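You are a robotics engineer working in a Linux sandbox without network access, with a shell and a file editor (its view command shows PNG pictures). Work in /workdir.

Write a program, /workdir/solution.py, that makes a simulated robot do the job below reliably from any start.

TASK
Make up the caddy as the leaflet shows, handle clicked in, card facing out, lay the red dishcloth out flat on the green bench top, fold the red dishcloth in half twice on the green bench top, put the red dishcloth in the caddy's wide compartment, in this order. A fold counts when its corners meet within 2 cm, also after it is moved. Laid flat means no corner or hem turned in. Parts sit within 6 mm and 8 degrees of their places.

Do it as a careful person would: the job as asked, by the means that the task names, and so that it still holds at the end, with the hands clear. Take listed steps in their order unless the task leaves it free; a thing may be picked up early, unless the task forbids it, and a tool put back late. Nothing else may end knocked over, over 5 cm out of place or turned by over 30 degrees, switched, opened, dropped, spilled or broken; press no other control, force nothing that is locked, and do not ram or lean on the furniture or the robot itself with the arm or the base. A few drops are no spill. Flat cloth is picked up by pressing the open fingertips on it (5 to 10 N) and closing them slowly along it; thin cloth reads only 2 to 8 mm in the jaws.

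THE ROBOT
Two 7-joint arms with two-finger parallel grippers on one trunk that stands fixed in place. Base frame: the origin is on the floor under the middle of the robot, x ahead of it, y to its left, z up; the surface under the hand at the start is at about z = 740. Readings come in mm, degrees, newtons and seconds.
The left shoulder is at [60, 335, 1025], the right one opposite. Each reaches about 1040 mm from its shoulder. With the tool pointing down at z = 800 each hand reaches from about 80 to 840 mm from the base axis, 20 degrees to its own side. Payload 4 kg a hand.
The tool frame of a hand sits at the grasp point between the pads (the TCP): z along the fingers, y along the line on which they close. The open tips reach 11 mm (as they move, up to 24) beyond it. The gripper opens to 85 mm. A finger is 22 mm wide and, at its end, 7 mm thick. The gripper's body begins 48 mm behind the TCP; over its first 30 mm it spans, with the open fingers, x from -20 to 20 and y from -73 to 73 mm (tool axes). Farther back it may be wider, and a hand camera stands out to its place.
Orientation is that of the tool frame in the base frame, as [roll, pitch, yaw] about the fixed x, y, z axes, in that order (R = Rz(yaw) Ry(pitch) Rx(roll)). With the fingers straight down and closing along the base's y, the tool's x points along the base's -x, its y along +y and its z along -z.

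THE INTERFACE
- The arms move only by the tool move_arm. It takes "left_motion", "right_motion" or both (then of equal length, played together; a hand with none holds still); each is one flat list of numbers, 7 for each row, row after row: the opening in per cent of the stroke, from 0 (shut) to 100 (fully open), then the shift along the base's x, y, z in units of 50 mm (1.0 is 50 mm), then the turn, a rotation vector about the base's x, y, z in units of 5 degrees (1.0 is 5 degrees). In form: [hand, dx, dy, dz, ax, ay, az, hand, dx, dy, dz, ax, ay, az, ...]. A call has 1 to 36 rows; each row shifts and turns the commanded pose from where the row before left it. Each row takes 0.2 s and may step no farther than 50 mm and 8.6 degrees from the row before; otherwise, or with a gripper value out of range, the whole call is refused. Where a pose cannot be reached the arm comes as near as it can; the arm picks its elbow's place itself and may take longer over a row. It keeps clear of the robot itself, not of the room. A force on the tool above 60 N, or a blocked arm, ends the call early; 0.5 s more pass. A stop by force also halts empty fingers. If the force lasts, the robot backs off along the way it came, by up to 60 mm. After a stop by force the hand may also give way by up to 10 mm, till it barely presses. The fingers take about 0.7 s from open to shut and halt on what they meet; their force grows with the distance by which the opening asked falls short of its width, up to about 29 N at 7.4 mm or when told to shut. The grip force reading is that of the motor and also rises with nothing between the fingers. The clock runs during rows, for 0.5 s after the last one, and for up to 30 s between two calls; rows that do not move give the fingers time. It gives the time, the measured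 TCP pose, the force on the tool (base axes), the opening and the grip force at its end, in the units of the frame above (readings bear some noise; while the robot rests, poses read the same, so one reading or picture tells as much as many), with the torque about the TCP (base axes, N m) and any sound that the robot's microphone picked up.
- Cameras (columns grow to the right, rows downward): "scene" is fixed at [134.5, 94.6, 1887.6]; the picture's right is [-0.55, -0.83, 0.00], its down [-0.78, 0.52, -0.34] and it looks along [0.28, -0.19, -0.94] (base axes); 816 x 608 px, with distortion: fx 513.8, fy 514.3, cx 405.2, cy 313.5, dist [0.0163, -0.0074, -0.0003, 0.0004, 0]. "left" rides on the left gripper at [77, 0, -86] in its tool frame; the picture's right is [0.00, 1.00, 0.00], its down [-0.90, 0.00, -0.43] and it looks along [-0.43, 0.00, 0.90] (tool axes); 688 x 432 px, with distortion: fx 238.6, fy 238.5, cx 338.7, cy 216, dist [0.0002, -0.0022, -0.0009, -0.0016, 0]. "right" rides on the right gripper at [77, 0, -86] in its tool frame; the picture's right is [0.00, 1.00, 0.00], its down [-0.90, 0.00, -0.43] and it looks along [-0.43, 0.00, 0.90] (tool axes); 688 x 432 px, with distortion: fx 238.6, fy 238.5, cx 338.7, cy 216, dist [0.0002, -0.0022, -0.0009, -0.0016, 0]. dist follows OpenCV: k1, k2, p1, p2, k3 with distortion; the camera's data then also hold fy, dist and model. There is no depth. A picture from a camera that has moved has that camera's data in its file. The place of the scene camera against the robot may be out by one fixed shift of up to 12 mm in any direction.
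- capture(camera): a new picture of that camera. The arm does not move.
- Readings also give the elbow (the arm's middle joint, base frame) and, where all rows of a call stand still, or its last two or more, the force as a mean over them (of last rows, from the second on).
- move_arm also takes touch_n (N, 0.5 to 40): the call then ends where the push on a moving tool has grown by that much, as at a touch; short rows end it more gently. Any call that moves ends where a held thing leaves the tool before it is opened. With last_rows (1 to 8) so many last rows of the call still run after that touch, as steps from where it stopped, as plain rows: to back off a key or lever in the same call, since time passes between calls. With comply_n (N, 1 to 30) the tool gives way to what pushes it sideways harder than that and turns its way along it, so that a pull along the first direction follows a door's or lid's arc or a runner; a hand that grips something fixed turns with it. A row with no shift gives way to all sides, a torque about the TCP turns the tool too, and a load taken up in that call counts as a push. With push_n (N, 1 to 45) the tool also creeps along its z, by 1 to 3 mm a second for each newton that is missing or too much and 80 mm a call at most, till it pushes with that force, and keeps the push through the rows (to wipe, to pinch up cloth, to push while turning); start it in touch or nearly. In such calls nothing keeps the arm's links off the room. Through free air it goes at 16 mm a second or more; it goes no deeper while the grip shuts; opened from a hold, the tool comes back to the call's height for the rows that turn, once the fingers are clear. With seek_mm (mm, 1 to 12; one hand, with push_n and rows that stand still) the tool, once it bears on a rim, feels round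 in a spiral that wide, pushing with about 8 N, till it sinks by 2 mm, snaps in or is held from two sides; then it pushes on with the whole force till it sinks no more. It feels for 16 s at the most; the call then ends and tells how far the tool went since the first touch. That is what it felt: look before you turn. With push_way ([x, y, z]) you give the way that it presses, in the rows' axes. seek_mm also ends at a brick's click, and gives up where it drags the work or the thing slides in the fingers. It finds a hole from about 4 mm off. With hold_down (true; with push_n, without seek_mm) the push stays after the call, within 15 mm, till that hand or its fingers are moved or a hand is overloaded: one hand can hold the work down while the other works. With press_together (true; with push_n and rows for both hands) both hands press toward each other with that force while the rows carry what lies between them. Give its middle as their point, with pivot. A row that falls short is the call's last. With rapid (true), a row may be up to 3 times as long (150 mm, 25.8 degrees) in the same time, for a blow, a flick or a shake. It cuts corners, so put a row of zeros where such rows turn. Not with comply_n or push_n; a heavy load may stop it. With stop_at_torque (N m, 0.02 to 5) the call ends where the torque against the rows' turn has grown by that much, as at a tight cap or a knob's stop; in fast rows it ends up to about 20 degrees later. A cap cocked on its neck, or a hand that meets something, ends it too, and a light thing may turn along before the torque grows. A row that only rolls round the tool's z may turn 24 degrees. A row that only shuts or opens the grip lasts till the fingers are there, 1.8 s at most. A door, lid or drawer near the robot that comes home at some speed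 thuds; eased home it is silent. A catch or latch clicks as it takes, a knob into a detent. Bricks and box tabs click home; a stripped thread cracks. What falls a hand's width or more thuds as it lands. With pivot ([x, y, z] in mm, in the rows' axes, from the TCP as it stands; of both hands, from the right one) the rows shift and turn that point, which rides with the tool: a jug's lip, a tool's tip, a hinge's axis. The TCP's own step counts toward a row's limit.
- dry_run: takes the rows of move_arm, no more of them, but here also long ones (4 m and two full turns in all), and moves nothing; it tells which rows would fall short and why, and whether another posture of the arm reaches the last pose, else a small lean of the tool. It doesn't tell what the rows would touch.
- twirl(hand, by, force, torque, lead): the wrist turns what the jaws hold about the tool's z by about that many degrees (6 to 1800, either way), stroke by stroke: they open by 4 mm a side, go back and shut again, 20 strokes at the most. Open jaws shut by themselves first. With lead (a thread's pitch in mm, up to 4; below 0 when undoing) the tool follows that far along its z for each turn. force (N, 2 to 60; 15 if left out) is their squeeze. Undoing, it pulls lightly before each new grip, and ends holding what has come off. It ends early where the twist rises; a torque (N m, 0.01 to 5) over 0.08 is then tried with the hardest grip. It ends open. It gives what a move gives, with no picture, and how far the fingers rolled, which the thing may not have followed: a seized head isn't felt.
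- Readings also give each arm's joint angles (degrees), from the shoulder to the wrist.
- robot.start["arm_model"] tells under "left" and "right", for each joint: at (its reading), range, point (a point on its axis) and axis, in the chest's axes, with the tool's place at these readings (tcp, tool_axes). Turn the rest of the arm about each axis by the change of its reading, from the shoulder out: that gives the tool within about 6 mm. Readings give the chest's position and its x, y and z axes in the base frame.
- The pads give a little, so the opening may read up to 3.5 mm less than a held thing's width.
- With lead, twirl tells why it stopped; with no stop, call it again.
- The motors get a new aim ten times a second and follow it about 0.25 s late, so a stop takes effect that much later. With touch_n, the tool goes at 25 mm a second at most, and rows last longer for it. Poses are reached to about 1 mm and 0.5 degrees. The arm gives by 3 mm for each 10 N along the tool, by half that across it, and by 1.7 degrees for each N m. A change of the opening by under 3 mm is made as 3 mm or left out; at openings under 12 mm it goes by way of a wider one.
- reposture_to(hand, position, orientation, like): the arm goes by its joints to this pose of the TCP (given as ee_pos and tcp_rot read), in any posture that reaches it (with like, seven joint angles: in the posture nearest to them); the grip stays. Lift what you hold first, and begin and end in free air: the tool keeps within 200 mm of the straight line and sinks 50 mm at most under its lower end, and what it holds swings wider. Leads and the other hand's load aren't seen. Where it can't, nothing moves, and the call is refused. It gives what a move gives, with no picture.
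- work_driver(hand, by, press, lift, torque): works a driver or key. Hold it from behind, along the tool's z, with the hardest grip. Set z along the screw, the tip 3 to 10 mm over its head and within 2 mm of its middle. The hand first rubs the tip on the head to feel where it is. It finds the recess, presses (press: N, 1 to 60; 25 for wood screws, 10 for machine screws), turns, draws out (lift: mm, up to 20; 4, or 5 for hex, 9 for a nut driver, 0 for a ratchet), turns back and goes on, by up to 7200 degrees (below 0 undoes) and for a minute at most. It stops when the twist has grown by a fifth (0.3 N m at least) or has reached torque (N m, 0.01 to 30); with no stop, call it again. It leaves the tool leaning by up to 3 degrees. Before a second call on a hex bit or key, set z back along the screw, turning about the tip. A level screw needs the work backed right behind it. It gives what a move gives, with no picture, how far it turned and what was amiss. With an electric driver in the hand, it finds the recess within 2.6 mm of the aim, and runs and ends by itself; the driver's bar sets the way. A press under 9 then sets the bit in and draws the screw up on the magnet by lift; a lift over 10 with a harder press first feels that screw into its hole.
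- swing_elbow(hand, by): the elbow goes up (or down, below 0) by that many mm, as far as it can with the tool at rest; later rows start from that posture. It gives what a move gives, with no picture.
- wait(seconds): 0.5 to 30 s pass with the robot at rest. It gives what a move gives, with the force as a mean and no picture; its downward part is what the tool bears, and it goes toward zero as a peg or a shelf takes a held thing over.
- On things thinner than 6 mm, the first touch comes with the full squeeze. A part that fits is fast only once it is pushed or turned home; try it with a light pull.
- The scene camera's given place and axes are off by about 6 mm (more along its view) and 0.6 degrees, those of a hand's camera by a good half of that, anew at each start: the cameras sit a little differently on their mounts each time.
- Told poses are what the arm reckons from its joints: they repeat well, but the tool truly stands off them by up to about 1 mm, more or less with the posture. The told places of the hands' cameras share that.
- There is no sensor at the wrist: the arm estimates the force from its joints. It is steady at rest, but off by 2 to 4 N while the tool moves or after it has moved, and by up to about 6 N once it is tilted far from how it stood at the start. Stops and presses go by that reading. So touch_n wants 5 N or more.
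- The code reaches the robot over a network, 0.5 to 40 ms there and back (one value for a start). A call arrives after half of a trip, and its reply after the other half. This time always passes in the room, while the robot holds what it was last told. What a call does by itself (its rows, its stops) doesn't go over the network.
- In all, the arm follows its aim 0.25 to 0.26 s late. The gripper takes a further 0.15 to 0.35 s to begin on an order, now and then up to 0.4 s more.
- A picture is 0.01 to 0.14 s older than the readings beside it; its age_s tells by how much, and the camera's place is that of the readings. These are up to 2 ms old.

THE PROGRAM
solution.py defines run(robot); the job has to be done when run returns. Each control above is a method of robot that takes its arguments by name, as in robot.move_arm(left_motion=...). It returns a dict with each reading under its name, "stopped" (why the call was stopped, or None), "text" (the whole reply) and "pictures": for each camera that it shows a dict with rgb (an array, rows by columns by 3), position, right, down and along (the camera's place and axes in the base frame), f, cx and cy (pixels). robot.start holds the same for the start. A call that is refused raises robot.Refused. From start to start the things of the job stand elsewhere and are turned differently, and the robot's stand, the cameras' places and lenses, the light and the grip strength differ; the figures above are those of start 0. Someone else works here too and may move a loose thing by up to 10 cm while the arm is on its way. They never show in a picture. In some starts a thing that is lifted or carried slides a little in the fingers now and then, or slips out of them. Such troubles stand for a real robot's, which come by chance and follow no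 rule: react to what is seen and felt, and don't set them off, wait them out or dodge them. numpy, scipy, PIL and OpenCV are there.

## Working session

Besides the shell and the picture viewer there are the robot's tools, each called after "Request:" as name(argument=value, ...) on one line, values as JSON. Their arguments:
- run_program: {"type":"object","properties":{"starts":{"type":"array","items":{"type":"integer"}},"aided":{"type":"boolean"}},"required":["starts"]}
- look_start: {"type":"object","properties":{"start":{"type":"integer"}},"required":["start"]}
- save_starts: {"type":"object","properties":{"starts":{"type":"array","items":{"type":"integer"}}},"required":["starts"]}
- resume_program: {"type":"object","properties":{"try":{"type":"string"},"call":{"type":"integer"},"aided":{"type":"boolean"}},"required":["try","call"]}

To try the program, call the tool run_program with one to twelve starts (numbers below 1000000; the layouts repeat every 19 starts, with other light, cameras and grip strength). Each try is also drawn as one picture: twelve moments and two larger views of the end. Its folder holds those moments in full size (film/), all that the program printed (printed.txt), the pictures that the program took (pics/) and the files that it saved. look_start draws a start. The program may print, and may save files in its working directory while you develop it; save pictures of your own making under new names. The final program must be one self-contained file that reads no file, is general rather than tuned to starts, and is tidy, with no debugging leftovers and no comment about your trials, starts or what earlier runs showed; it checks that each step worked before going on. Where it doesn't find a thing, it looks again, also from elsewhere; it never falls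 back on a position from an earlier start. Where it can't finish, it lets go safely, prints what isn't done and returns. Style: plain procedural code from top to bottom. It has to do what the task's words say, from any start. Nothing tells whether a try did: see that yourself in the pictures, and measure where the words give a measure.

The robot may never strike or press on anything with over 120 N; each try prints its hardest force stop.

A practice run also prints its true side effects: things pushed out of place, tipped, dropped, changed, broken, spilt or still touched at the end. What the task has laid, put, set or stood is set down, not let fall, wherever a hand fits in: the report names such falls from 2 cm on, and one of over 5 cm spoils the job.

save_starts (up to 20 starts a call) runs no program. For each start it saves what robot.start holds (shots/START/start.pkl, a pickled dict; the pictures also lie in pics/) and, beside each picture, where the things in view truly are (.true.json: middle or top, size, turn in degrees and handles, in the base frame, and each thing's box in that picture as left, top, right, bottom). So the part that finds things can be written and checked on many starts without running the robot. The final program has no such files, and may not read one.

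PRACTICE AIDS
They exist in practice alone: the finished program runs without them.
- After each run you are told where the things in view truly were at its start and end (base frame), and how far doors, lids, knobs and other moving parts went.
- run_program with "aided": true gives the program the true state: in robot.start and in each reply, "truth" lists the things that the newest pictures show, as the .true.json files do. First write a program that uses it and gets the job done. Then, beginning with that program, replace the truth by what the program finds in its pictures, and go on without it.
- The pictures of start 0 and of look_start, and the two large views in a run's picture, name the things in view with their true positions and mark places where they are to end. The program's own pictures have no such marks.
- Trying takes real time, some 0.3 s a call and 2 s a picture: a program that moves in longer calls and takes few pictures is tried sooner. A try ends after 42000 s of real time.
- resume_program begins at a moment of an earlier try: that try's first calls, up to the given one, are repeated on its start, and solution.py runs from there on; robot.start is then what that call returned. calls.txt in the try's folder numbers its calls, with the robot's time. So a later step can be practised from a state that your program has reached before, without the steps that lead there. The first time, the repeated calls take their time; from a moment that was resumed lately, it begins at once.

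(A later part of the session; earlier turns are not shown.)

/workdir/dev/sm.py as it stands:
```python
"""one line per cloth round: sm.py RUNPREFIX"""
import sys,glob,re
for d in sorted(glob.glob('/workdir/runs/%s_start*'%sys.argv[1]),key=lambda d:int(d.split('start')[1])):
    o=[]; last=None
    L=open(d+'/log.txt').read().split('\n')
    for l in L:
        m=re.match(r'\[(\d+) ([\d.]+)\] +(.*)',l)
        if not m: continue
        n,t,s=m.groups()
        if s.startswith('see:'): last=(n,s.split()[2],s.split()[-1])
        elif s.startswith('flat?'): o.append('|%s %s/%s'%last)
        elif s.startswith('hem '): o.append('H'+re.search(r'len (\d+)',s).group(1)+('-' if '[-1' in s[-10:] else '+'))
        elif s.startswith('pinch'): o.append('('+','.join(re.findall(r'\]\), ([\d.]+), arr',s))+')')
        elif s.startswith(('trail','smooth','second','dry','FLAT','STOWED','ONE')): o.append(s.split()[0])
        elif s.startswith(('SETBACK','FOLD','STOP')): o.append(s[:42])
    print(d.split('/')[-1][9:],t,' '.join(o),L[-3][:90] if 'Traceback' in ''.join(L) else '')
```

Request:
run_program(starts=[31,32,33,34,35,36,37,38,39,40,41,42], aided=true)

```text
start 31: the program ran to its end; ended at 697 s after 341 calls; force stops 0; side effects: none; picture: runs/042_start31/film.png
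truly, at the start (base frame, mm): teal caddy middle [444.0, -85.0, 760.0], turned 73.0 degrees; white caddy insert middle [439.0, 502.0, 771.0], turned 6.0 degrees; dish gel bottle middle [332.0, 563.0, 810.0], turned -84.0 degrees; scouring powder tub middle [340.0, 492.0, 796.0], turned -84.0 degrees; pot brush middle [347.0, 420.0, 790.0], turned -84.0 degrees; combo price card middle [268.0, 535.0, 773.0], turned -84.0 degrees; green scouring pad middle [278.0, 423.0, 771.0], turned -84.0 degrees; teal caddy handle middle [504.0, 509.0, 811.0], turned 6.0 degrees; red dishcloth middle [528.0, 168.0, 758.0], its own corners [[497.0, 221.0, 741.0], [464.0, 87.0, 745.0], [496.0, 63.0, 766.0], [634.0, 224.0, 741.0]], 32% lying open; green bench top top [620.0, 165.0, 740.0], turned 90.0 degrees; caddy's wide compartment top [470.0, -40.0, 744.0], turned 73.0 degrees; caddy leaflet middle [784.0, 92.0, 873.0], turned -94.0 degrees; caddy parts tray middle [389.0, 497.0, 755.0], turned -84.0 degrees; yellow t-shirt middle [748.0, 559.0, 772.0], its own corners (two of the hem, then the upper outer ends) [[669.0, 555.0, 741.0], [741.0, 563.0, 741.0], [797.0, 461.0, 741.0], [693.0, 636.0, 741.0]], the middle of its top edge [832.0, 536.0, 745.0], 20% lying open
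truly, at the end (base frame, mm): teal caddy middle [383.0, -269.0, 760.0], turned -179.0 degrees; white caddy insert middle [491.0, -256.0, 769.0], turned -179.0 degrees; dish gel bottle middle [498.0, -192.0, 808.0], turned -179.0 degrees; scouring powder tub middle [498.0, -258.0, 794.0], turned -180.0 degrees; pot brush middle [499.0, -323.0, 788.0], turned 172.0 degrees; combo price card middle [330.0, -148.0, 779.0], turned -179.0 degrees; green scouring pad middle [333.0, -377.0, 777.0], turned -179.0 degrees; teal caddy handle middle [441.0, -257.0, 809.0], turned -179.0 degrees; red dishcloth middle [328.0, -261.0, 750.0], its own corners [[259.0, -326.0, 745.0], [260.0, -330.0, 746.0], [260.0, -335.0, 747.0], [270.0, -336.0, 749.0]], 25% lying open; green bench top top [620.0, 165.0, 740.0], turned 90.0 degrees; caddy's wide compartment top [333.0, -258.0, 744.0], turned -179.0 degrees; caddy parts tray middle [390.0, 497.0, 755.0], turned -84.0 degrees; yellow t-shirt middle [748.0, 559.0, 772.0], its own corners (two of the hem, then the upper outer ends) [[669.0, 555.0, 741.0], [741.0, 563.0, 741.0], [797.0, 461.0, 741.0], [693.0, 636.0, 741.0]], the middle of its top edge [832.0, 536.0, 745.0], 20% lying open

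start 32: the program ran to its end; ended at 346 s after 192 calls; force stops 0; side effects: none; picture: runs/042_start32/film.png
truly, at the start (base frame, mm): teal caddy middle [419.0, -128.0, 760.0], turned -13.0 degrees; white caddy insert middle [460.0, 405.0, 771.0], turned 3.0 degrees; dish gel bottle middle [357.0, 472.0, 810.0], turned -87.0 degrees; scouring powder tub middle [360.0, 400.0, 796.0], turned -87.0 degrees; pot brush middle [364.0, 329.0, 790.0], turned -87.0 degrees; combo price card middle [291.0, 447.0, 773.0], turned -87.0 degrees; green scouring pad middle [295.0, 335.0, 771.0], turned -87.0 degrees; teal caddy handle middle [525.0, 408.0, 811.0], turned 3.0 degrees; red dishcloth middle [514.0, 39.0, 761.0], its own corners [[477.0, 107.0, 741.0], [423.0, -10.0, 767.0], [517.0, -74.0, 799.0], [606.0, 53.0, 741.0]], 30% lying open; green bench top top [620.0, 65.0, 740.0], turned 90.0 degrees; caddy's wide compartment top [465.0, -151.0, 744.0], turned -13.0 degrees; caddy leaflet middle [785.0, 110.0, 873.0], turned -77.0 degrees; caddy parts tray middle [410.0, 403.0, 755.0], turned -87.0 degrees; yellow t-shirt middle [748.0, 459.0, 772.0], its own corners (two of the hem, then the upper outer ends) [[669.0, 455.0, 741.0], [741.0, 463.0, 741.0], [797.0, 361.0, 741.0], [693.0, 536.0, 741.0]], the middle of its top edge [832.0, 436.0, 745.0], 20% lying open
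truly, at the end (base frame, mm): teal caddy middle [368.0, -252.0, 760.0], turned 0.0 degrees; white caddy insert middle [258.0, -263.0, 769.0], turned -1.0 degrees; dish gel bottle middle [250.0, -326.0, 808.0], turned -1.0 degrees; scouring powder tub middle [253.0, -262.0, 794.0], turned 2.0 degrees; pot brush middle [253.0, -199.0, 788.0], turned -1.0 degrees; combo price card middle [416.0, -373.0, 779.0], turned 0.0 degrees; green scouring pad middle [456.0, -81.0, 750.0], turned -59.0 degrees; teal caddy handle middle [310.0, -263.0, 809.0], turned 0.0 degrees; red dishcloth middle [514.0, 36.0, 757.0], its own corners [[477.0, 107.0, 741.0], [421.0, -29.0, 742.0], [513.0, -83.0, 742.0], [606.0, 53.0, 741.0]], 33% lying open; green bench top top [620.0, 65.0, 740.0], turned 90.0 degrees; caddy's wide compartment top [418.0, -264.0, 744.0], turned 0.0 degrees; caddy parts tray middle [410.0, 403.0, 755.0], turned -87.0 degrees; trial disinfectant bottle middle [510.0, -855.0, 806.0], turned 40.0 degrees

start 33: the program ran to its end; ended at 1012 s after 498 calls; force stops 0; side effects: none; picture: runs/042_start33/film.png
truly, at the start (base frame, mm): teal caddy middle [471.0, -188.0, 760.0], turned 79.0 degrees; white caddy insert middle [448.0, 383.0, 771.0], turned 1.0 degrees; dish gel bottle middle [346.0, 452.0, 810.0], turned -89.0 degrees; scouring powder tub middle [348.0, 381.0, 796.0], turned -89.0 degrees; pot brush middle [350.0, 309.0, 790.0], turned -89.0 degrees; combo price card middle [279.0, 429.0, 773.0], turned -89.0 degrees; green scouring pad middle [281.0, 317.0, 771.0], turned -89.0 degrees; teal caddy handle middle [513.0, 384.0, 811.0], turned 1.0 degrees; red dishcloth middle [473.0, 60.0, 757.0], its own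 corners [[427.0, 140.0, 741.0], [391.0, -12.0, 743.0], [466.0, -30.0, 784.0], [557.0, 110.0, 741.0]], 32% lying open; green bench top top [620.0, 65.0, 740.0], turned 90.0 degrees; caddy's wide compartment top [492.0, -141.0, 744.0], turned 79.0 degrees; caddy leaflet middle [789.0, 90.0, 873.0], turned -75.0 degrees; caddy parts tray middle [398.0, 382.0, 755.0], turned -89.0 degrees; yellow t-shirt middle [748.0, 459.0, 772.0], its own corners (two of the hem, then the upper outer ends) [[669.0, 455.0, 741.0], [741.0, 463.0, 741.0], [797.0, 361.0, 741.0], [693.0, 536.0, 741.0]], the middle of its top edge [832.0, 436.0, 745.0], 20% lying open
truly, at the end (base frame, mm): teal caddy middle [389.0, -272.0, 760.0], turned -180.0 degrees; white caddy insert middle [498.0, -258.0, 769.0], turned -179.0 degrees; dish gel bottle middle [503.0, -192.0, 808.0], turned -178.0 degrees; scouring powder tub middle [503.0, -256.0, 794.0], turned -178.0 degrees; pot brush middle [505.0, -320.0, 788.0], turned -179.0 degrees; combo price card middle [337.0, -152.0, 779.0], turned -180.0 degrees; green scouring pad middle [341.0, -381.0, 777.0], turned -180.0 degrees; teal caddy handle middle [447.0, -260.0, 809.0], turned -180.0 degrees; red dishcloth middle [335.0, -268.0, 750.0], its own corners [[274.0, -339.0, 757.0], [278.0, -343.0, 745.0], [262.0, -342.0, 745.0], [276.0, -341.0, 752.0]], 26% lying open; green bench top top [620.0, 65.0, 740.0], turned 90.0 degrees; caddy's wide compartment top [339.0, -261.0, 744.0], turned -180.0 degrees; caddy parts tray middle [398.0, 382.0, 755.0], turned -89.0 degrees; yellow t-shirt middle [748.0, 459.0, 772.0], its own corners (two of the hem, then the upper outer ends) [[669.0, 455.0, 741.0], [741.0, 463.0, 741.0], [797.0, 361.0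, 741.0], [693.0, 536.0, 741.0]], the middle of its top edge [832.0, 436.0, 745.0], 20% lying open

start 34: the program ran to its end; ended at 595 s after 300 calls; force stops 0; side effects: none; picture: runs/042_start34/film.png
truly, at the start (base frame, mm): teal caddy middle [420.0, -199.0, 760.0], turned 102.0 degrees; white caddy insert middle [455.0, 371.0, 771.0], turned -3.0 degrees; dish gel bottle middle [359.0, 448.0, 810.0], turned -93.0 degrees; scouring powder tub middle [355.0, 376.0, 796.0], turned -93.0 degrees; pot brush middle [351.0, 305.0, 790.0], turned -93.0 degrees; combo price card middle [291.0, 430.0, 773.0], turned -93.0 degrees; green scouring pad middle [283.0, 318.0, 771.0], turned -93.0 degrees; teal caddy handle middle [520.0, 367.0, 811.0], turned -3.0 degrees; red dishcloth middle [491.0, 92.0, 762.0], its own corners [[458.0, 169.0, 741.0], [433.0, 48.0, 755.0], [454.0, 23.0, 748.0], [578.0, 89.0, 741.0]], 23% lying open; green bench top top [620.0, 65.0, 740.0], turned 90.0 degrees; caddy's wide compartment top [421.0, -147.0, 744.0], turned 102.0 degrees; caddy leaflet middle [765.0, 73.0, 873.0], turned -94.0 degrees; caddy parts tray middle [405.0, 373.0, 755.0], turned -93.0 degrees; yellow t-shirt middle [748.0, 460.0, 772.0], its own corners (two of the hem, then the upper outer ends) [[669.0, 455.0, 741.0], [741.0, 463.0, 741.0], [797.0, 361.0, 741.0], [693.0, 537.0, 741.0]], the middle of its top edge [832.0, 437.0, 745.0], 20% lying open
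truly, at the end (base frame, mm): teal caddy middle [382.0, -269.0, 760.0], turned -179.0 degrees; white caddy insert middle [491.0, -258.0, 769.0], turned -179.0 degrees; dish gel bottle middle [498.0, -196.0, 808.0], turned -179.0 degrees; scouring powder tub middle [498.0, -257.0, 794.0], turned -179.0 degrees; pot brush middle [499.0, -320.0, 788.0], turned -178.0 degrees; combo price card middle [330.0, -149.0, 779.0], turned -179.0 degrees; green scouring pad middle [334.0, -377.0, 777.0], turned -179.0 degrees; teal caddy handle middle [440.0, -257.0, 809.0], turned -179.0 degrees; red dishcloth middle [323.0, -267.0, 749.0], its own corners [[265.0, -341.0, 752.0], [268.0, -344.0, 745.0], [251.0, -345.0, 745.0], [267.0, -341.0, 750.0]], 26% lying open; green bench top top [620.0, 65.0, 740.0], turned 90.0 degrees; caddy's wide compartment top [332.0, -258.0, 744.0], turned -179.0 degrees; caddy parts tray middle [408.0, 373.0, 755.0], turned -94.0 degrees; yellow t-shirt middle [748.0, 460.0, 772.0], its own corners (two of the hem, then the upper outer ends) [[669.0, 455.0, 741.0], [741.0, 463.0, 741.0], [797.0, 361.0, 741.0], [693.0, 537.0, 741.0]], the middle of its top edge [832.0, 437.0, 745.0], 20% lying open

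start 35: the program ran to its end; ended at 612 s after 311 calls; force stops 0; side effects: none; picture: runs/042_start35/film.png
truly, at the start (base frame, mm): teal caddy middle [463.0, -302.0, 760.0], turned 116.0 degrees; white caddy insert middle [448.0, 264.0, 771.0], turned -6.0 degrees; dish gel bottle middle [356.0, 346.0, 810.0], turned -96.0 degrees; scouring powder tub middle [348.0, 274.0, 796.0], turned -96.0 degrees; pot brush middle [341.0, 203.0, 790.0], turned -96.0 degrees; combo price card middle [287.0, 331.0, 773.0], turned -96.0 degrees; green scouring pad middle [274.0, 220.0, 771.0], turned -96.0 degrees; teal caddy handle middle [512.0, 257.0, 811.0], turned -6.0 degrees; red dishcloth middle [478.0, -44.0, 761.0], its own corners [[448.0, 7.0, 742.0], [398.0, -116.0, 769.0], [455.0, -143.0, 782.0], [570.0, 7.0, 741.0]], 30% lying open; green bench top top [620.0, -35.0, 740.0], turned 90.0 degrees; caddy's wide compartment top [451.0, -252.0, 744.0], turned 116.0 degrees; caddy parts tray middle [398.0, 269.0, 755.0], turned -96.0 degrees
truly, at the end (base frame, mm): teal caddy middle [383.0, -268.0, 760.0], turned -179.0 degrees; white caddy insert middle [491.0, -253.0, 769.0], turned -178.0 degrees; dish gel bottle middle [497.0, -187.0, 808.0], turned -177.0 degrees; scouring powder tub middle [496.0, -253.0, 794.0], turned -177.0 degrees; pot brush middle [499.0, -317.0, 788.0], turned -177.0 degrees; combo price card middle [331.0, -148.0, 780.0], turned -179.0 degrees; green scouring pad middle [335.0, -377.0, 777.0], turned -180.0 degrees; teal caddy handle middle [441.0, -256.0, 809.0], turned -180.0 degrees; red dishcloth middle [325.0, -263.0, 750.0], its own corners [[270.0, -344.0, 749.0], [270.0, -338.0, 750.0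], [269.0, -343.0, 752.0], [269.0, -338.0, 747.0]], 25% lying open; green bench top top [620.0, -35.0, 740.0], turned 90.0 degrees; caddy's wide compartment top [333.0, -257.0, 744.0], turned -179.0 degrees; caddy parts tray middle [400.0, 268.0, 755.0], turned -96.0 degrees; yellow t-shirt middle [748.0, 360.0, 772.0], its own corners (two of the hem, then the upper outer ends) [[669.0, 355.0, 741.0], [741.0, 363.0, 741.0], [797.0, 261.0, 741.0], [693.0, 437.0, 741.0]], the middle of its top edge [832.0, 337.0, 745.0], 20% lying open

start 36: the program ran to its end; ended at 1012 s after 492 calls; force stops 0; side effects: none; picture: runs/042_start36/film.png
truly, at the start (base frame, mm): teal caddy middle [468.0, -230.0, 760.0], turned 26.0 degrees; white caddy insert middle [454.0, 393.0, 771.0], turned 6.0 degrees; dish gel bottle middle [347.0, 455.0, 810.0], turned -84.0 degrees; scouring powder tub middle [354.0, 383.0, 796.0], turned -84.0 degrees; pot brush middle [361.0, 311.0, 790.0], turned -84.0 degrees; combo price card middle [282.0, 426.0, 773.0], turned -84.0 degrees; green scouring pad middle [293.0, 315.0, 771.0], turned -84.0 degrees; teal caddy handle middle [518.0, 399.0, 811.0], turned 6.0 degrees; red dishcloth middle [444.0, 137.0, 759.0], its own corners [[398.0, 201.0, 741.0], [389.0, 75.0, 761.0], [433.0, 73.0, 778.0], [538.0, 185.0, 741.0]], 29% lying open; green bench top top [620.0, 65.0, 740.0], turned 90.0 degrees; caddy's wide compartment top [518.0, -219.0, 744.0], turned 26.0 degrees; caddy parts tray middle [404.0, 388.0, 755.0], turned -84.0 degrees; caddy leaflet middle [812.0, 9.0, 873.0], turned -80.0 degrees
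truly, at the end (base frame, mm): teal caddy middle [386.0, -395.0, 760.0], turned -1.0 degrees; white caddy insert middle [275.0, -402.0, 769.0], turned -1.0 degrees; dish gel bottle middle [266.0, -464.0, 808.0], turned -6.0 degrees; scouring powder tub middle [268.0, -400.0, 794.0], turned -3.0 degrees; pot brush middle [268.0, -337.0, 788.0], turned -3.0 degrees; combo price card middle [433.0, -516.0, 779.0], turned -1.0 degrees; green scouring pad middle [437.0, -288.0, 777.0], turned -1.0 degrees; teal caddy handle middle [328.0, -405.0, 809.0], turned -1.0 degrees; red dishcloth middle [422.0, -1.0, 743.0], its own corners [[279.0, -150.0, 741.0], [277.0, 143.0, 743.0], [572.0, 142.0, 743.0], [548.0, -127.0, 741.0]], 93% lying open; green bench top top [620.0, 65.0, 740.0], turned 90.0 degrees; caddy's wide compartment top [436.0, -407.0, 744.0], turned -1.0 degrees; caddy parts tray middle [405.0, 388.0, 755.0], turned -84.0 degrees; yellow t-shirt middle [748.0, 460.0, 772.0], its own corners (two of the hem, then the upper outer ends) [[669.0, 455.0, 741.0], [741.0, 463.0, 741.0], [797.0, 361.0, 741.0], [693.0, 537.0, 741.0]], the middle of its top edge [832.0, 437.0, 745.0], 20% lying open

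start 37: the program ran to its end; ended at 599 s after 301 calls; force stops 0; side effects: none; picture: runs/042_start37/film.png
truly, at the start (base frame, mm): teal caddy middle [441.0, -238.0, 760.0], turned -124.0 degrees; white caddy insert middle [454.0, 391.0, 771.0], turned -1.0 degrees; dish gel bottle middle [355.0, 465.0, 810.0], turned -91.0 degrees; scouring powder tub middle [354.0, 393.0, 796.0], turned -91.0 degrees; pot brush middle [352.0, 321.0, 790.0], turned -91.0 degrees; combo price card middle [287.0, 445.0, 773.0], turned -91.0 degrees; green scouring pad middle [284.0, 333.0, 771.0], turned -91.0 degrees; teal caddy handle middle [519.0, 390.0, 811.0], turned -1.0 degrees; red dishcloth middle [473.0, 18.0, 755.0], its own corners [[418.0, 80.0, 741.0], [413.0, -44.0, 778.0], [559.0, -108.0, 741.0], [544.0, 72.0, 741.0]], 38% lying open; green bench top top [620.0, 65.0, 740.0], turned 90.0 degrees; caddy's wide compartment top [404.0, -273.0, 744.0], turned -124.0 degrees; caddy parts tray middle [404.0, 392.0, 755.0], turned -91.0 degrees; caddy leaflet middle [777.0, 26.0, 873.0], turned -85.0 degrees
truly, at the end (base frame, mm): teal caddy middle [385.0, -273.0, 760.0], turned -179.0 degrees; white caddy insert middle [490.0, -258.0, 769.0], turned -179.0 degrees; dish gel bottle middle [494.0, -192.0, 808.0], turned -171.0 degrees; scouring powder tub middle [494.0, -256.0, 794.0], turned -172.0 degrees; pot brush middle [499.0, -320.0, 788.0], turned -175.0 degrees; combo price card middle [333.0, -153.0, 779.0], turned -179.0 degrees; green scouring pad middle [336.0, -380.0, 777.0], turned -179.0 degrees; teal caddy handle middle [443.0, -261.0, 809.0], turned -179.0 degrees; red dishcloth middle [327.0, -262.0, 749.0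], its own corners [[260.0, -338.0, 745.0], [261.0, -333.0, 747.0], [259.0, -334.0, 749.0], [272.0, -331.0, 751.0]], 25% lying open; green bench top top [620.0, 65.0, 740.0], turned 90.0 degrees; caddy's wide compartment top [335.0, -262.0, 744.0], turned -179.0 degrees; caddy parts tray middle [405.0, 392.0, 755.0], turned -91.0 degrees; yellow t-shirt middle [748.0, 460.0, 772.0], its own corners (two of the hem, then the upper outer ends) [[669.0, 455.0, 741.0], [741.0, 463.0, 741.0], [797.0, 361.0, 741.0], [693.0, 537.0, 741.0]], the middle of its top edge [832.0, 437.0, 745.0], 20% lying open

start 38: the program ran to its end; ended at 648 s after 330 calls; force stops 0; side effects: none; picture: runs/042_start38/film.png
truly, at the start (base frame, mm): teal caddy middle [429.0, -233.0, 760.0], turned -129.0 degrees; white caddy insert middle [435.0, 285.0, 771.0], turned -4.0 degrees; dish gel bottle middle [341.0, 364.0, 810.0], turned -94.0 degrees; scouring powder tub middle [336.0, 293.0, 796.0], turned -94.0 degrees; pot brush middle [330.0, 221.0, 790.0], turned -94.0 degrees; combo price card middle [273.0, 348.0, 773.0], turned -94.0 degrees; green scouring pad middle [263.0, 236.0, 771.0], turned -94.0 degrees; teal caddy handle middle [500.0, 280.0, 811.0], turned -4.0 degrees; red dishcloth middle [490.0, -12.0, 760.0], its own corners [[465.0, 60.0, 741.0], [405.0, -28.0, 786.0], [488.0, -119.0, 772.0], [592.0, 7.0, 741.0]], 28% lying open; green bench top top [620.0, -35.0, 740.0], turned 90.0 degrees; caddy's wide compartment top [389.0, -264.0, 744.0], turned -129.0 degrees; caddy parts tray middle [386.0, 289.0, 755.0], turned -94.0 degrees
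truly, at the end (base frame, mm): teal caddy middle [390.0, -272.0, 760.0], turned -180.0 degrees; white caddy insert middle [497.0, -257.0, 769.0], turned -179.0 degrees; dish gel bottle middle [501.0, -191.0, 808.0], turned 172.0 degrees; scouring powder tub middle [505.0, -258.0, 794.0], turned -179.0 degrees; pot brush middle [505.0, -323.0, 788.0], turned 174.0 degrees; combo price card middle [338.0, -152.0, 779.0], turned -180.0 degrees; green scouring pad middle [341.0, -380.0, 777.0], turned -179.0 degrees; teal caddy handle middle [448.0, -260.0, 809.0], turned -179.0 degrees; red dishcloth middle [335.0, -262.0, 749.0], its own corners [[274.0, -339.0, 751.0], [268.0, -329.0, 745.0], [269.0, -338.0, 746.0], [273.0, -333.0, 748.0]], 25% lying open; green bench top top [620.0, -35.0, 740.0], turned 90.0 degrees; caddy's wide compartment top [340.0, -261.0, 744.0], turned -180.0 degrees; caddy parts tray middle [387.0, 289.0, 755.0], turned -95.0 degrees; yellow t-shirt middle [748.0, 360.0, 772.0], its own corners (two of the hem, then the upper outer ends) [[669.0, 355.0, 741.0], [741.0, 363.0, 741.0], [797.0, 261.0, 741.0], [693.0, 437.0, 741.0]], the middle of its top edge [832.0, 337.0, 745.0], 20% lying open

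start 39: the program ran to its end; ended at 655 s after 331 calls; force stops 0; side effects: none; picture: runs/042_start39/film.png
truly, at the start (base frame, mm): teal caddy middle [415.0, -329.0, 760.0], turned -100.0 degrees; white caddy insert middle [430.0, 270.0, 771.0], turned 0.0 degrees; dish gel bottle middle [329.0, 342.0, 810.0], turned -90.0 degrees; scouring powder tub middle [330.0, 270.0, 796.0], turned -90.0 degrees; pot brush middle [330.0, 198.0, 790.0], turned -90.0 degrees; combo price card middle [262.0, 320.0, 773.0], turned -90.0 degrees; green scouring pad middle [262.0, 208.0, 771.0], turned -90.0 degrees; teal caddy handle middle [495.0, 271.0, 811.0], turned 0.0 degrees; red dishcloth middle [467.0, 36.0, 757.0], its own corners [[432.0, 108.0, 742.0], [371.0, -2.0, 750.0], [437.0, -30.0, 765.0], [591.0, 84.0, 741.0]], 32% lying open; green bench top top [620.0, -35.0, 740.0], turned 90.0 degrees; caddy's wide compartment top [395.0, -377.0, 744.0], turned -100.0 degrees; caddy leaflet middle [739.0, -46.0, 873.0], turned -105.0 degrees; caddy parts tray middle [380.0, 270.0, 755.0], turned -90.0 degrees
truly, at the end (base frame, mm): teal caddy middle [390.0, -270.0, 760.0], turned -180.0 degrees; white caddy insert middle [499.0, -256.0, 769.0], turned -179.0 degrees; dish gel bottle middle [504.0, -192.0, 808.0], turned 177.0 degrees; scouring powder tub middle [505.0, -254.0, 794.0], turned -179.0 degrees; pot brush middle [508.0, -320.0, 788.0], turned 173.0 degrees; combo price card middle [338.0, -150.0, 779.0], turned -180.0 degrees; green scouring pad middle [341.0, -377.0, 777.0], turned -180.0 degrees; teal caddy handle middle [448.0, -258.0, 809.0], turned -180.0 degrees; red dishcloth middle [332.0, -257.0, 750.0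], its own corners [[243.0, -308.0, 749.0], [271.0, -329.0, 745.0], [251.0, -319.0, 748.0], [275.0, -330.0, 746.0]], 25% lying open; caddy's wide compartment top [340.0, -258.0, 744.0], turned -180.0 degrees; caddy parts tray middle [380.0, 270.0, 755.0], turned -90.0 degrees; yellow t-shirt middle [748.0, 360.0, 772.0], its own corners (two of the hem, then the upper outer ends) [[669.0, 355.0, 741.0], [741.0, 363.0, 741.0], [797.0, 261.0, 741.0], [693.0, 437.0, 741.0]], the middle of its top edge [832.0, 337.0, 745.0], 20% lying open

start 40: the program ran to its end; ended at 676 s after 335 calls; force stops 0; side effects: none; picture: runs/042_start40/film.png
truly, at the start (base frame, mm): teal caddy middle [476.0, -231.0, 760.0], turned 64.0 degrees; white caddy insert middle [504.0, 369.0, 771.0], turned -7.0 degrees; dish gel bottle middle [414.0, 452.0, 810.0], turned -97.0 degrees; scouring powder tub middle [405.0, 381.0, 796.0], turned -97.0 degrees; pot brush middle [396.0, 309.0, 790.0], turned -97.0 degrees; combo price card middle [344.0, 439.0, 773.0], turned -97.0 degrees; green scouring pad middle [330.0, 327.0, 771.0], turned -97.0 degrees; teal caddy handle middle [569.0, 361.0, 811.0], turned -7.0 degrees; red dishcloth middle [535.0, 90.0, 758.0], its own corners [[517.0, 162.0, 742.0], [449.0, 34.0, 742.0], [506.0, 12.0, 761.0], [630.0, 117.0, 741.0]], 27% lying open; green bench top top [670.0, 65.0, 740.0], turned 90.0 degrees; caddy's wide compartment top [509.0, -191.0, 744.0], turned 64.0 degrees; caddy parts tray middle [455.0, 375.0, 755.0], turned -97.0 degrees; caddy leaflet middle [844.0, 75.0, 873.0], turned -96.0 degrees
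truly, at the end (base frame, mm): teal caddy middle [437.0, -267.0, 760.0], turned -180.0 degrees; white caddy insert middle [545.0, -253.0, 769.0], turned -179.0 degrees; dish gel bottle middle [551.0, -187.0, 808.0], turned -179.0 degrees; scouring powder tub middle [551.0, -253.0, 794.0], turned -179.0 degrees; pot brush middle [552.0, -317.0, 788.0], turned -179.0 degrees; combo price card middle [386.0, -146.0, 779.0], turned -180.0 degrees; green scouring pad middle [388.0, -378.0, 777.0], turned -179.0 degrees; teal caddy handle middle [495.0, -255.0, 809.0], turned -180.0 degrees; red dishcloth middle [386.0, -255.0, 750.0], its own corners [[313.0, -317.0, 745.0], [312.0, -317.0, 749.0], [309.0, -320.0, 752.0], [324.0, -324.0, 755.0]], 24% lying open; green bench top top [670.0, 65.0, 740.0], turned 90.0 degrees; caddy's wide compartment top [387.0, -256.0, 744.0], turned -180.0 degrees; caddy parts tray middle [455.0, 375.0, 755.0], turned -97.0 degrees; yellow t-shirt middle [798.0, 460.0, 772.0], its own corners (two of the hem, then the upper outer ends) [[719.0, 455.0, 741.0], [791.0, 463.0, 741.0], [847.0, 361.0, 741.0], [743.0, 537.0, 741.0]], the middle of its top edge [882.0, 437.0, 745.0], 20% lying open

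start 41: the program ran to its end; ended at 598 s after 308 calls; force stops 0; side effects: none; picture: runs/042_start41/film.png
truly, at the start (base frame, mm): teal caddy middle [438.0, -163.0, 760.0], turned 178.0 degrees; white caddy insert middle [450.0, 404.0, 771.0], turned 3.0 degrees; dish gel bottle middle [347.0, 471.0, 810.0], turned -87.0 degrees; scouring powder tub middle [351.0, 399.0, 796.0], turned -87.0 degrees; pot brush middle [354.0, 327.0, 790.0], turned -87.0 degrees; combo price card middle [281.0, 446.0, 773.0], turned -87.0 degrees; green scouring pad middle [286.0, 334.0, 771.0], turned -87.0 degrees; teal caddy handle middle [515.0, 408.0, 811.0], turned 3.0 degrees; red dishcloth middle [417.0, 52.0, 758.0], its own corners [[378.0, 103.0, 741.0], [349.0, -29.0, 742.0], [440.0, -38.0, 787.0], [492.0, 121.0, 741.0]], 34% lying open; green bench top top [620.0, 65.0, 740.0], turned 90.0 degrees; caddy's wide compartment top [388.0, -150.0, 744.0], turned 178.0 degrees; caddy leaflet middle [773.0, 38.0, 873.0], turned -102.0 degrees; caddy parts tray middle [400.0, 402.0, 755.0], turned -87.0 degrees
truly, at the end (base frame, mm): teal caddy middle [385.0, -276.0, 760.0], turned 180.0 degrees; white caddy insert middle [493.0, -264.0, 769.0], turned -179.0 degrees; dish gel bottle middle [498.0, -202.0, 808.0], turned -180.0 degrees; scouring powder tub middle [500.0, -263.0, 794.0], turned -179.0 degrees; pot brush middle [500.0, -330.0, 788.0], turned -180.0 degrees; combo price card middle [334.0, -155.0, 779.0], turned 180.0 degrees; green scouring pad middle [335.0, -384.0, 777.0], turned -180.0 degrees; teal caddy handle middle [443.0, -265.0, 809.0], turned 180.0 degrees; red dishcloth middle [331.0, -264.0, 750.0],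 its own corners [[275.0, -343.0, 759.0], [274.0, -338.0, 745.0], [264.0, -339.0, 745.0], [265.0, -333.0, 747.0]], 25% lying open; green bench top top [620.0, 65.0, 740.0], turned 90.0 degrees; caddy's wide compartment top [335.0, -265.0, 744.0], turned 180.0 degrees; caddy parts tray middle [403.0, 402.0, 755.0], turned -87.0 degrees; yellow t-shirt middle [748.0, 460.0, 772.0], its own corners (two of the hem, then the upper outer ends) [[669.0, 455.0, 741.0], [741.0, 463.0, 741.0], [797.0, 361.0, 741.0], [693.0, 537.0, 741.0]], the middle of its top edge [832.0, 437.0, 745.0], 20% lying open

start 42: the program ran to its end; ended at 579 s after 293 calls; force stops 0; side effects: none; picture: runs/042_start42/film.png
truly, at the start (base frame, mm): teal caddy middle [465.0, -222.0, 760.0], turned -50.0 degrees; white caddy insert middle [455.0, 387.0, 771.0], turned 4.0 degrees; dish gel bottle middle [351.0, 453.0, 810.0], turned -86.0 degrees; scouring powder tub middle [355.0, 381.0, 796.0], turned -86.0 degrees; pot brush middle [360.0, 309.0, 790.0], turned -86.0 degrees; combo price card middle [285.0, 427.0, 773.0], turned -86.0 degrees; green scouring pad middle [291.0, 315.0, 771.0], turned -86.0 degrees; teal caddy handle middle [520.0, 391.0, 811.0], turned 4.0 degrees; red dishcloth middle [423.0, 44.0, 757.0], its own corners [[382.0, 91.0, 741.0], [358.0, -45.0, 747.0], [457.0, -66.0, 771.0], [514.0, 124.0, 741.0]], 34% lying open; green bench top top [620.0, 65.0, 740.0], turned 90.0 degrees; caddy's wide compartment top [488.0, -268.0, 744.0], turned -50.0 degrees; caddy parts tray middle [405.0, 384.0, 755.0], turned -86.0 degrees; caddy leaflet middle [815.0, 35.0, 873.0], turned -100.0 degrees; yellow t-shirt middle [748.0, 460.0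, 772.0], its own corners (two of the hem, then the upper outer ends) [[669.0, 455.0, 741.0], [741.0, 463.0, 741.0], [797.0, 361.0, 741.0], [693.0, 537.0, 741.0]], the middle of its top edge [832.0, 437.0, 745.0], 20% lying open
truly, at the end (base frame, mm): teal caddy middle [388.0, -268.0, 760.0], turned -179.0 degrees; white caddy insert middle [494.0, -252.0, 769.0], turned -179.0 degrees; dish gel bottle middle [498.0, -186.0, 808.0], turned -176.0 degrees; scouring powder tub middle [499.0, -250.0, 794.0], turned -176.0 degrees; pot brush middle [503.0, -315.0, 788.0], turned -177.0 degrees; combo price card middle [335.0, -147.0, 779.0], turned -179.0 degrees; green scouring pad middle [341.0, -376.0, 777.0], turned -179.0 degrees; teal caddy handle middle [446.0, -255.0, 809.0], turned -179.0 degrees; red dishcloth middle [341.0, -260.0, 749.0], its own corners [[271.0, -328.0, 745.0], [274.0, -327.0, 747.0], [273.0, -331.0, 748.0], [273.0, -329.0, 750.0]], 24% lying open; green bench top top [620.0, 65.0, 740.0], turned 90.0 degrees; caddy's wide compartment top [338.0, -257.0, 744.0], turned -179.0 degrees; caddy parts tray middle [406.0, 384.0, 755.0], turned -86.0 degrees; yellow t-shirt middle [748.0, 460.0, 772.0], its own corners (two of the hem, then the upper outer ends) [[669.0, 455.0, 741.0], [741.0, 463.0, 741.0], [797.0, 361.0, 741.0], [693.0, 537.0, 741.0]], the middle of its top edge [832.0, 437.0, 745.0], 20% lying open
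```

```bash
cd /workdir; python dev/sm.py 042; for s in 31 33 34 35 37 38 39 40 41 42; do echo "== $s"; grep -A1 "FOLDED" runs/042_start$s/log.txt | grep -v "^--" | cut -c1-130 | paste - - | sed 's/  */ /g'; done
```

```text
31 696.8 STOP stopped in row 3 (left hand): the hel |208 0.35/0.32 H258+ () |226 0.63/0.6 H260+ dry () |245 0.94/0.89 H260+ () |262 0.99/0.93 H260+ () |279 1.05/1.0 FLAT () FOLDED [153.7 304.1] 1.0814268727705112 () FOLDED [157.6 154.8] 1.0969322235434007 FOLDED [157.7 154.6] 1.1009274673008322 () FOLDED [145.5 154.9] 1.0161236623067778 
32 346.0 STOP stopped in row 6 (left hand): the hel 
33 1011.9 |196 0.35/0.32 trail () () () SETBACK the fingers get no hold of the dis |219 0.37/0.34 H260+ () () |242 0.53/0.51 H227- () () |267 0.80/0.75 H209+ () STOP stopped in row 2 (left hand): the hel () |290 0.87/0.84 H260- () |307 1.04/0.98 FLAT () FOLDED [154.7 304.7] 1.0787633769322236 () FOLDED [166.  155.8] 1.1547205707491082 SETBACK the dishcloth's corners do not mee |344 0.29/0.27 H260+ STOP stopped in row 11 (left hand): the he () () |369 0.24/0.23 trail () second () () |399 0.52/0.5 H244- () |419 0.99/0.94 H260+ () |436 1.05/1.0 FLAT () FOLDED [154. 305.] 1.0757907253269916 () FOLDED [158.2 160.1] 1.0929845422116529 FOLDED [158.1 159.7] 1.090321046373365 () FOLDED [155.9 155.2] 1.0783828775267539 
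34 594.9 |196 0.25/0.23 trail () second () |221 0.67/0.64 H260- () |238 1.04/0.98 FLAT () FOLDED [155.2 304.7] 1.0806183115338883 () FOLDED [160.5 156.9] 1.103258026159334 FOLDED [161.1 157.6] 1.1040190249702735 () FOLDED [156.2 154. ] 1.0878953626634957 
35 612.4 |196 0.35/0.32 H260+ () |214 0.54/0.52 H248- () |232 0.80/0.74 H260+ () |249 1.04/1.0 FLAT () FOLDED [150.6 301.3] 1.0466587395957194 () FOLDED [152.2 157.7] 1.08589774078478 FOLDED [153.  157.1] 1.088180737217598 () FOLDED [148.2 158.7] 1.0456599286563615 
36 1012.5 |196 0.33/0.29 H191+ () () |219 0.56/0.53 H171- () |236 0.83/0.79 H260+ () |254 1.05/0.99 FLAT () FOLDED [153.6 306.5] 1.0822592152199761 () FOLDED [163.5 159.3] 1.1409274673008323 SETBACK the dishcloth's corners do not mee |291 0.28/0.27 trail () SETBACK the dishcloth does not trail |313 0.23/0.21 H131+ () |330 0.27/0.26 trail () SETBACK the dishcloth does not trail |352 0.18/0.17 trail () SETBACK the dishcloth does not trail |372 0.18/0.18 trail () SETBACK the dishcloth does not trail |392 0.17/0.17 trail () SETBACK the dishcloth does not trail |412 0.19/0.18 H138+ () |432 0.35/0.33 trail () second () |457 0.57/0.55 H260- () |474 1.02/0.97 H260+ () 
37 598.9 STOP stopped in row 3 (left hand): the hel |204 0.43/0.39 H225+ () |222 0.99/0.94 H260+ () |239 1.03/1.0 FLAT () FOLDED [152. 303.] 1.060499405469679 () FOLDED [154. 155.] 1.1094411414982164 FOLDED [155. 155.] 1.1106302021403092 () FOLDED [148.9 157.1] 1.050796670630202 
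38 647.9 |226 0.33/0.3 trail () second () |251 0.82/0.77 H260- () |268 1.04/0.98 FLAT () FOLDED [155.  304.1] 1.0685612366230677 () FOLDED [157.2 158.3] 1.1356004756242568 FOLDED [156.5 159. ] 1.1305112960761 () FOLDED [157.6 159.1] 1.1210463733650415 
39 655.4 |199 0.35/0.32 H202+ () |217 0.81/0.76 H260- () |234 1.02/0.97 H260+ () STOP stopped in row 3 (right hand): the he |252 1.04/0.98 H260+ () |269 1.04/1.0 FLAT () FOLDED [153.3 303.3] 1.068513674197384 () FOLDED [161.1 158. ] 1.1147205707491081 FOLDED [161.1 158.1] 1.1147205707491081 () FOLDED [159. 158.] 1.0804756242568372 
40 676.3 |196 0.30/0.27 trail () second () |221 0.42/0.41 H255- () |239 0.51/0.46 H204+ () |256 1.01/0.97 H260+ () |273 1.03/0.99 FLAT () FOLDED [153. 304.] 1.07474435196195 () FOLDED [158.5 155.5] 1.0847086801426873 FOLDED [159.  154.4] 1.0848038049940547 () FOLDED [149.3 161.6] 1.0328180737217598 
41 597.9 |209 0.37/0.35 H214+ () |229 0.73/0.71 H260- () |246 1.03/0.98 FLAT () FOLDED [153. 304.] 1.0692746730083234 () FOLDED [154.4 158.2] 1.109821640903686 FOLDED [154.4 158.3] 1.1010225921521997 () FOLDED [150.  156.7] 1.0590725326991677 
42 578.8 |195 0.37/0.34 H234+ () STOP stopped in row 3 (right hand): the he |214 0.94/0.89 H260+ () |231 1.04/1.0 FLAT () FOLDED [153.7 303.1] 1.0688941736028537 () FOLDED [153. 155.] 1.071961950059453 FOLDED [154. 155.] 1.071629013079667 () FOLDED [147.8 157.3] 1.0334839476813318 
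== 31
[294 589.3] FOLDED [153.7 304.1] 1.0814268727705112	[294 589.3] cloth 335,-117,8 333,-120,6 333,176,1 335,175,3 d [4, 296, 3, 292, 293, 295] open 0.53
[309 625.1] FOLDED [157.6 154.8] 1.0969322235434007	[309 625.1] cloth 314,-52,1 309,-54,2 302,-52,3 307,-51,6 d [5, 7, 5, 8, 12, 5] open 0.27
[326 663.4] FOLDED [157.7 154.6] 1.1009274673008322	[326 663.4] cloth 314,-52,1 309,-54,2 302,-52,3 307,-51,6 d [5, 7, 5, 8, 12, 5] open 0.27
[341 696.8] FOLDED [145.5 154.9] 1.0161236623067778	[341 696.8] cloth 259,-326,5 260,-330,6 260,-335,7 270,-336,9 d [4, 5, 10, 15, 9, 12] open 0.25
== 33
[322 631.4] FOLDED [154.7 304.7] 1.0787633769322236	[322 631.4] cloth 335,-151,5 333,-148,1 333,148,7 335,146,8 d [5, 296, 3, 297, 299, 294] open 0.52
[337 665.3] FOLDED [166. 155.8] 1.1547205707491082	[337 665.3] cloth 314,-56,1 296,-43,2 295,-43,11 309,-49,12 d [22, 9, 15, 13, 25, 17] open 0.27
[451 901.5] FOLDED [154. 305.] 1.0757907253269916	[451 901.5] cloth 335,152,8 334,-142,4 330,-147,3 332,148,1 d [294, 6, 295, 8, 299, 290] open 0.52
[466 937.2] FOLDED [158.2 160.1] 1.0929845422116529	[466 937.2] cloth 308,-57,11 311,-48,1 297,-44,1 310,-56,3 d [13, 14, 17, 8, 19, 8] open 0.26
[483 976.5] FOLDED [158.1 159.7] 1.090321046373365	[483 976.5] cloth 308,-57,11 311,-48,1 297,-44,1 310,-56,3 d [13, 14, 17, 8, 19, 8] open 0.26
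[498 1011.9] FOLDED [155.9 155.2] 1.0783828775267539	[498 1011.9] cloth 274,-339,17 278,-343,5 262,-342,5 276,-341,12 d [13, 16, 15, 5, 17, 7] open 0.26
== 34
[253 485.1] FOLDED [155.2 304.7] 1.0806183115338883	[253 485.1] cloth 334,150,2 337,-147,10 333,-151,2 332,145,2 d [297, 9, 296, 5, 301, 292] open 0.52
[268 521.3] FOLDED [160.5 156.9] 1.103258026159334	[268 521.3] cloth 310,-55,6 312,-50,1 297,-47,1 311,-53,4 d [7, 15, 15, 3, 16, 4] open 0.27
[285 561.7] FOLDED [161.1 157.6] 1.1040190249702735	[285 561.7] cloth 310,-55,6 312,-50,1 297,-47,1 311,-53,4 d [7, 15, 15, 3, 16, 4] open 0.27
[300 594.9] FOLDED [156.2 154. ] 1.0878953626634957	[300 594.9] cloth 265,-341,12 268,-344,5 251,-345,5 267,-341,10 d [8, 17, 17, 2, 16, 5] open 0.26
== 35
[264 505.7] FOLDED [150.6 301.3] 1.0466587395957194	[264 505.7] cloth 331,-164,1 347,132,1 336,133,2 337,-161,3 d [296, 11, 294, 7, 297, 293] open 0.51
[279 541.0] FOLDED [152.2 157.7] 1.08589774078478	[279 541.0] cloth 314,-53,5 310,-50,5 309,-56,7 314,-49,3 d [5, 6, 9, 4, 6, 4] open 0.25
[296 579.7] FOLDED [153. 157.1] 1.088180737217598	[296 579.7] cloth 314,-53,5 310,-50,5 309,-56,7 314,-49,3 d [5, 6, 9, 4, 6, 4] open 0.25
[311 612.4] FOLDED [148.2 158.7] 1.0456599286563615	[311 612.4] cloth 270,-344,9 270,-338,10 269,-343,12 269,-338,7 d [6, 5, 7, 6, 3, 3] open 0.25
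== 37
[254 491.8] FOLDED [152. 303.] 1.060499405469679	[254 491.8] cloth 334,-150,2 333,-146,1 331,151,1 336,145,3 d [4, 297, 8, 295, 301, 291] open 0.52
[269 526.5] FOLDED [154. 155.] 1.1094411414982164	[269 526.5] cloth 313,-57,1 312,-49,2 305,-58,4 313,-54,6 d [8, 11, 9, 5, 8, 6] open 0.27
[286 565.1] FOLDED [155. 155.] 1.1106302021403092	[286 565.1] cloth 313,-57,1 312,-49,2 305,-58,4 313,-54,6 d [8, 11, 9, 5, 8, 6] open 0.27
[301 598.9] FOLDED [148.9 157.1] 1.050796670630202	[301 598.9] cloth 260,-338,5 261,-333,7 259,-334,9 272,-331,11 d [5, 3, 13, 15, 5, 11] open 0.25
== 38
[283 535.0] FOLDED [155. 304.1] 1.0685612366230677	[283 535.0] cloth 334,139,4 347,-157,8 334,-156,4 335,139,1 d [296, 13, 295, 3, 295, 296] open 0.51
[298 571.7] FOLDED [157.2 158.3] 1.1356004756242568	[298 571.7] cloth 312,-56,8 316,-51,1 312,-59,2 307,-49,4 d [9, 9, 11, 9, 6, 9] open 0.27
[315 613.5] FOLDED [156.5 159. ] 1.1305112960761	[315 613.5] cloth 312,-56,8 316,-51,1 312,-59,2 307,-49,4 d [9, 9, 11, 9, 6, 9] open 0.27
[330 647.9] FOLDED [157.6 159.1] 1.1210463733650415	[330 647.9] cloth 274,-339,11 268,-329,5 269,-338,6 273,-333,8 d [13, 9, 6, 6, 7, 7] open 0.25
== 39
[284 547.3] FOLDED [153.3 303.3] 1.068513674197384	[284 547.3] cloth 333,-163,3 333,-161,1 333,135,1 335,133,3 d [2, 296, 3, 296, 298, 294] open 0.53
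[299 583.2] FOLDED [161.1 158. ] 1.1147205707491081	[299 583.2] cloth 317,-59,1 309,-52,2 290,-39,1 307,-48,3 d [10, 23, 19, 15, 33, 4] open 0.26
[316 623.2] FOLDED [161.1 158.1] 1.1147205707491081	[316 623.2] cloth 317,-59,1 309,-52,2 290,-39,1 307,-48,3 d [10, 23, 19, 15, 33, 4] open 0.26
[331 655.4] FOLDED [159. 158.] 1.0804756242568372	[331 655.4] cloth 243,-308,9 271,-329,5 251,-319,8 275,-330,6 d [35, 22, 26, 38, 13, 4] open 0.25
== 40
[288 565.7] FOLDED [153. 304.] 1.07474435196195	[288 565.7] cloth 336,-148,6 333,-147,1 333,148,4 334,141,7 d [5, 295, 7, 289, 296, 288] open 0.52
[303 602.8] FOLDED [158.5 155.5] 1.0847086801426873	[303 602.8] cloth 325,-50,1 321,-49,3 312,-48,7 326,-51,10 d [4, 9, 14, 9, 14, 8] open 0.26
[320 640.8] FOLDED [159. 154.4] 1.0848038049940547	[320 640.8] cloth 325,-50,1 321,-49,3 312,-48,7 326,-51,10 d [4, 9, 14, 9, 14, 8] open 0.26
[335 676.3] FOLDED [149.3 161.6] 1.0328180737217598	[335 676.3] cloth 313,-317,5 312,-317,9 309,-320,12 324,-324,15 d [4, 5, 15, 16, 8, 15] open 0.24
== 41
[261 486.9] FOLDED [153. 304.] 1.0692746730083234	[261 486.9] cloth 336,148,11 334,-148,4 332,-150,1 334,143,6 d [296, 4, 293, 7, 298, 291] open 0.52
[276 523.3] FOLDED [154.4 158.2] 1.109821640903686	[276 523.3] cloth 314,-59,10 330,-67,1 317,-66,1 314,-56,3 d [20, 13, 10, 7, 11, 19] open 0.26
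[293 564.1] FOLDED [154.4 158.3] 1.1010225921521997	[293 564.1] cloth 314,-59,10 330,-67,1 317,-66,1 314,-56,3 d [20, 13, 10, 7, 11, 19] open 0.26
[308 597.9] FOLDED [150. 156.7] 1.0590725326991677	[308 597.9] cloth 275,-343,19 274,-338,5 264,-339,5 265,-333,7 d [14, 10, 6, 18, 18, 10] open 0.25
== 42
[246 472.1] FOLDED [153.7 303.1] 1.0688941736028537	[246 472.1] cloth 333,-151,3 333,-146,1 334,149,1 335,147,3 d [5, 295, 3, 298, 300, 293] open 0.52
[261 505.9] FOLDED [153. 155.] 1.071961950059453	[261 505.9] cloth 315,-58,1 314,-53,2 310,-54,4 311,-51,6 d [5, 4, 3, 9, 7, 5] open 0.25
[278 544.2] FOLDED [154. 155.] 1.071629013079667	[278 544.2] cloth 315,-58,1 314,-53,2 310,-54,4 311,-51,6 d [5, 4, 3, 9, 7, 5] open 0.25
[293 578.8] FOLDED [147.8 157.3] 1.0334839476813318	[293 578.8] cloth 271,-328,5 274,-327,7 273,-331,8 273,-329,10 d [3, 4, 2, 5, 4, 3] open 0.24
```

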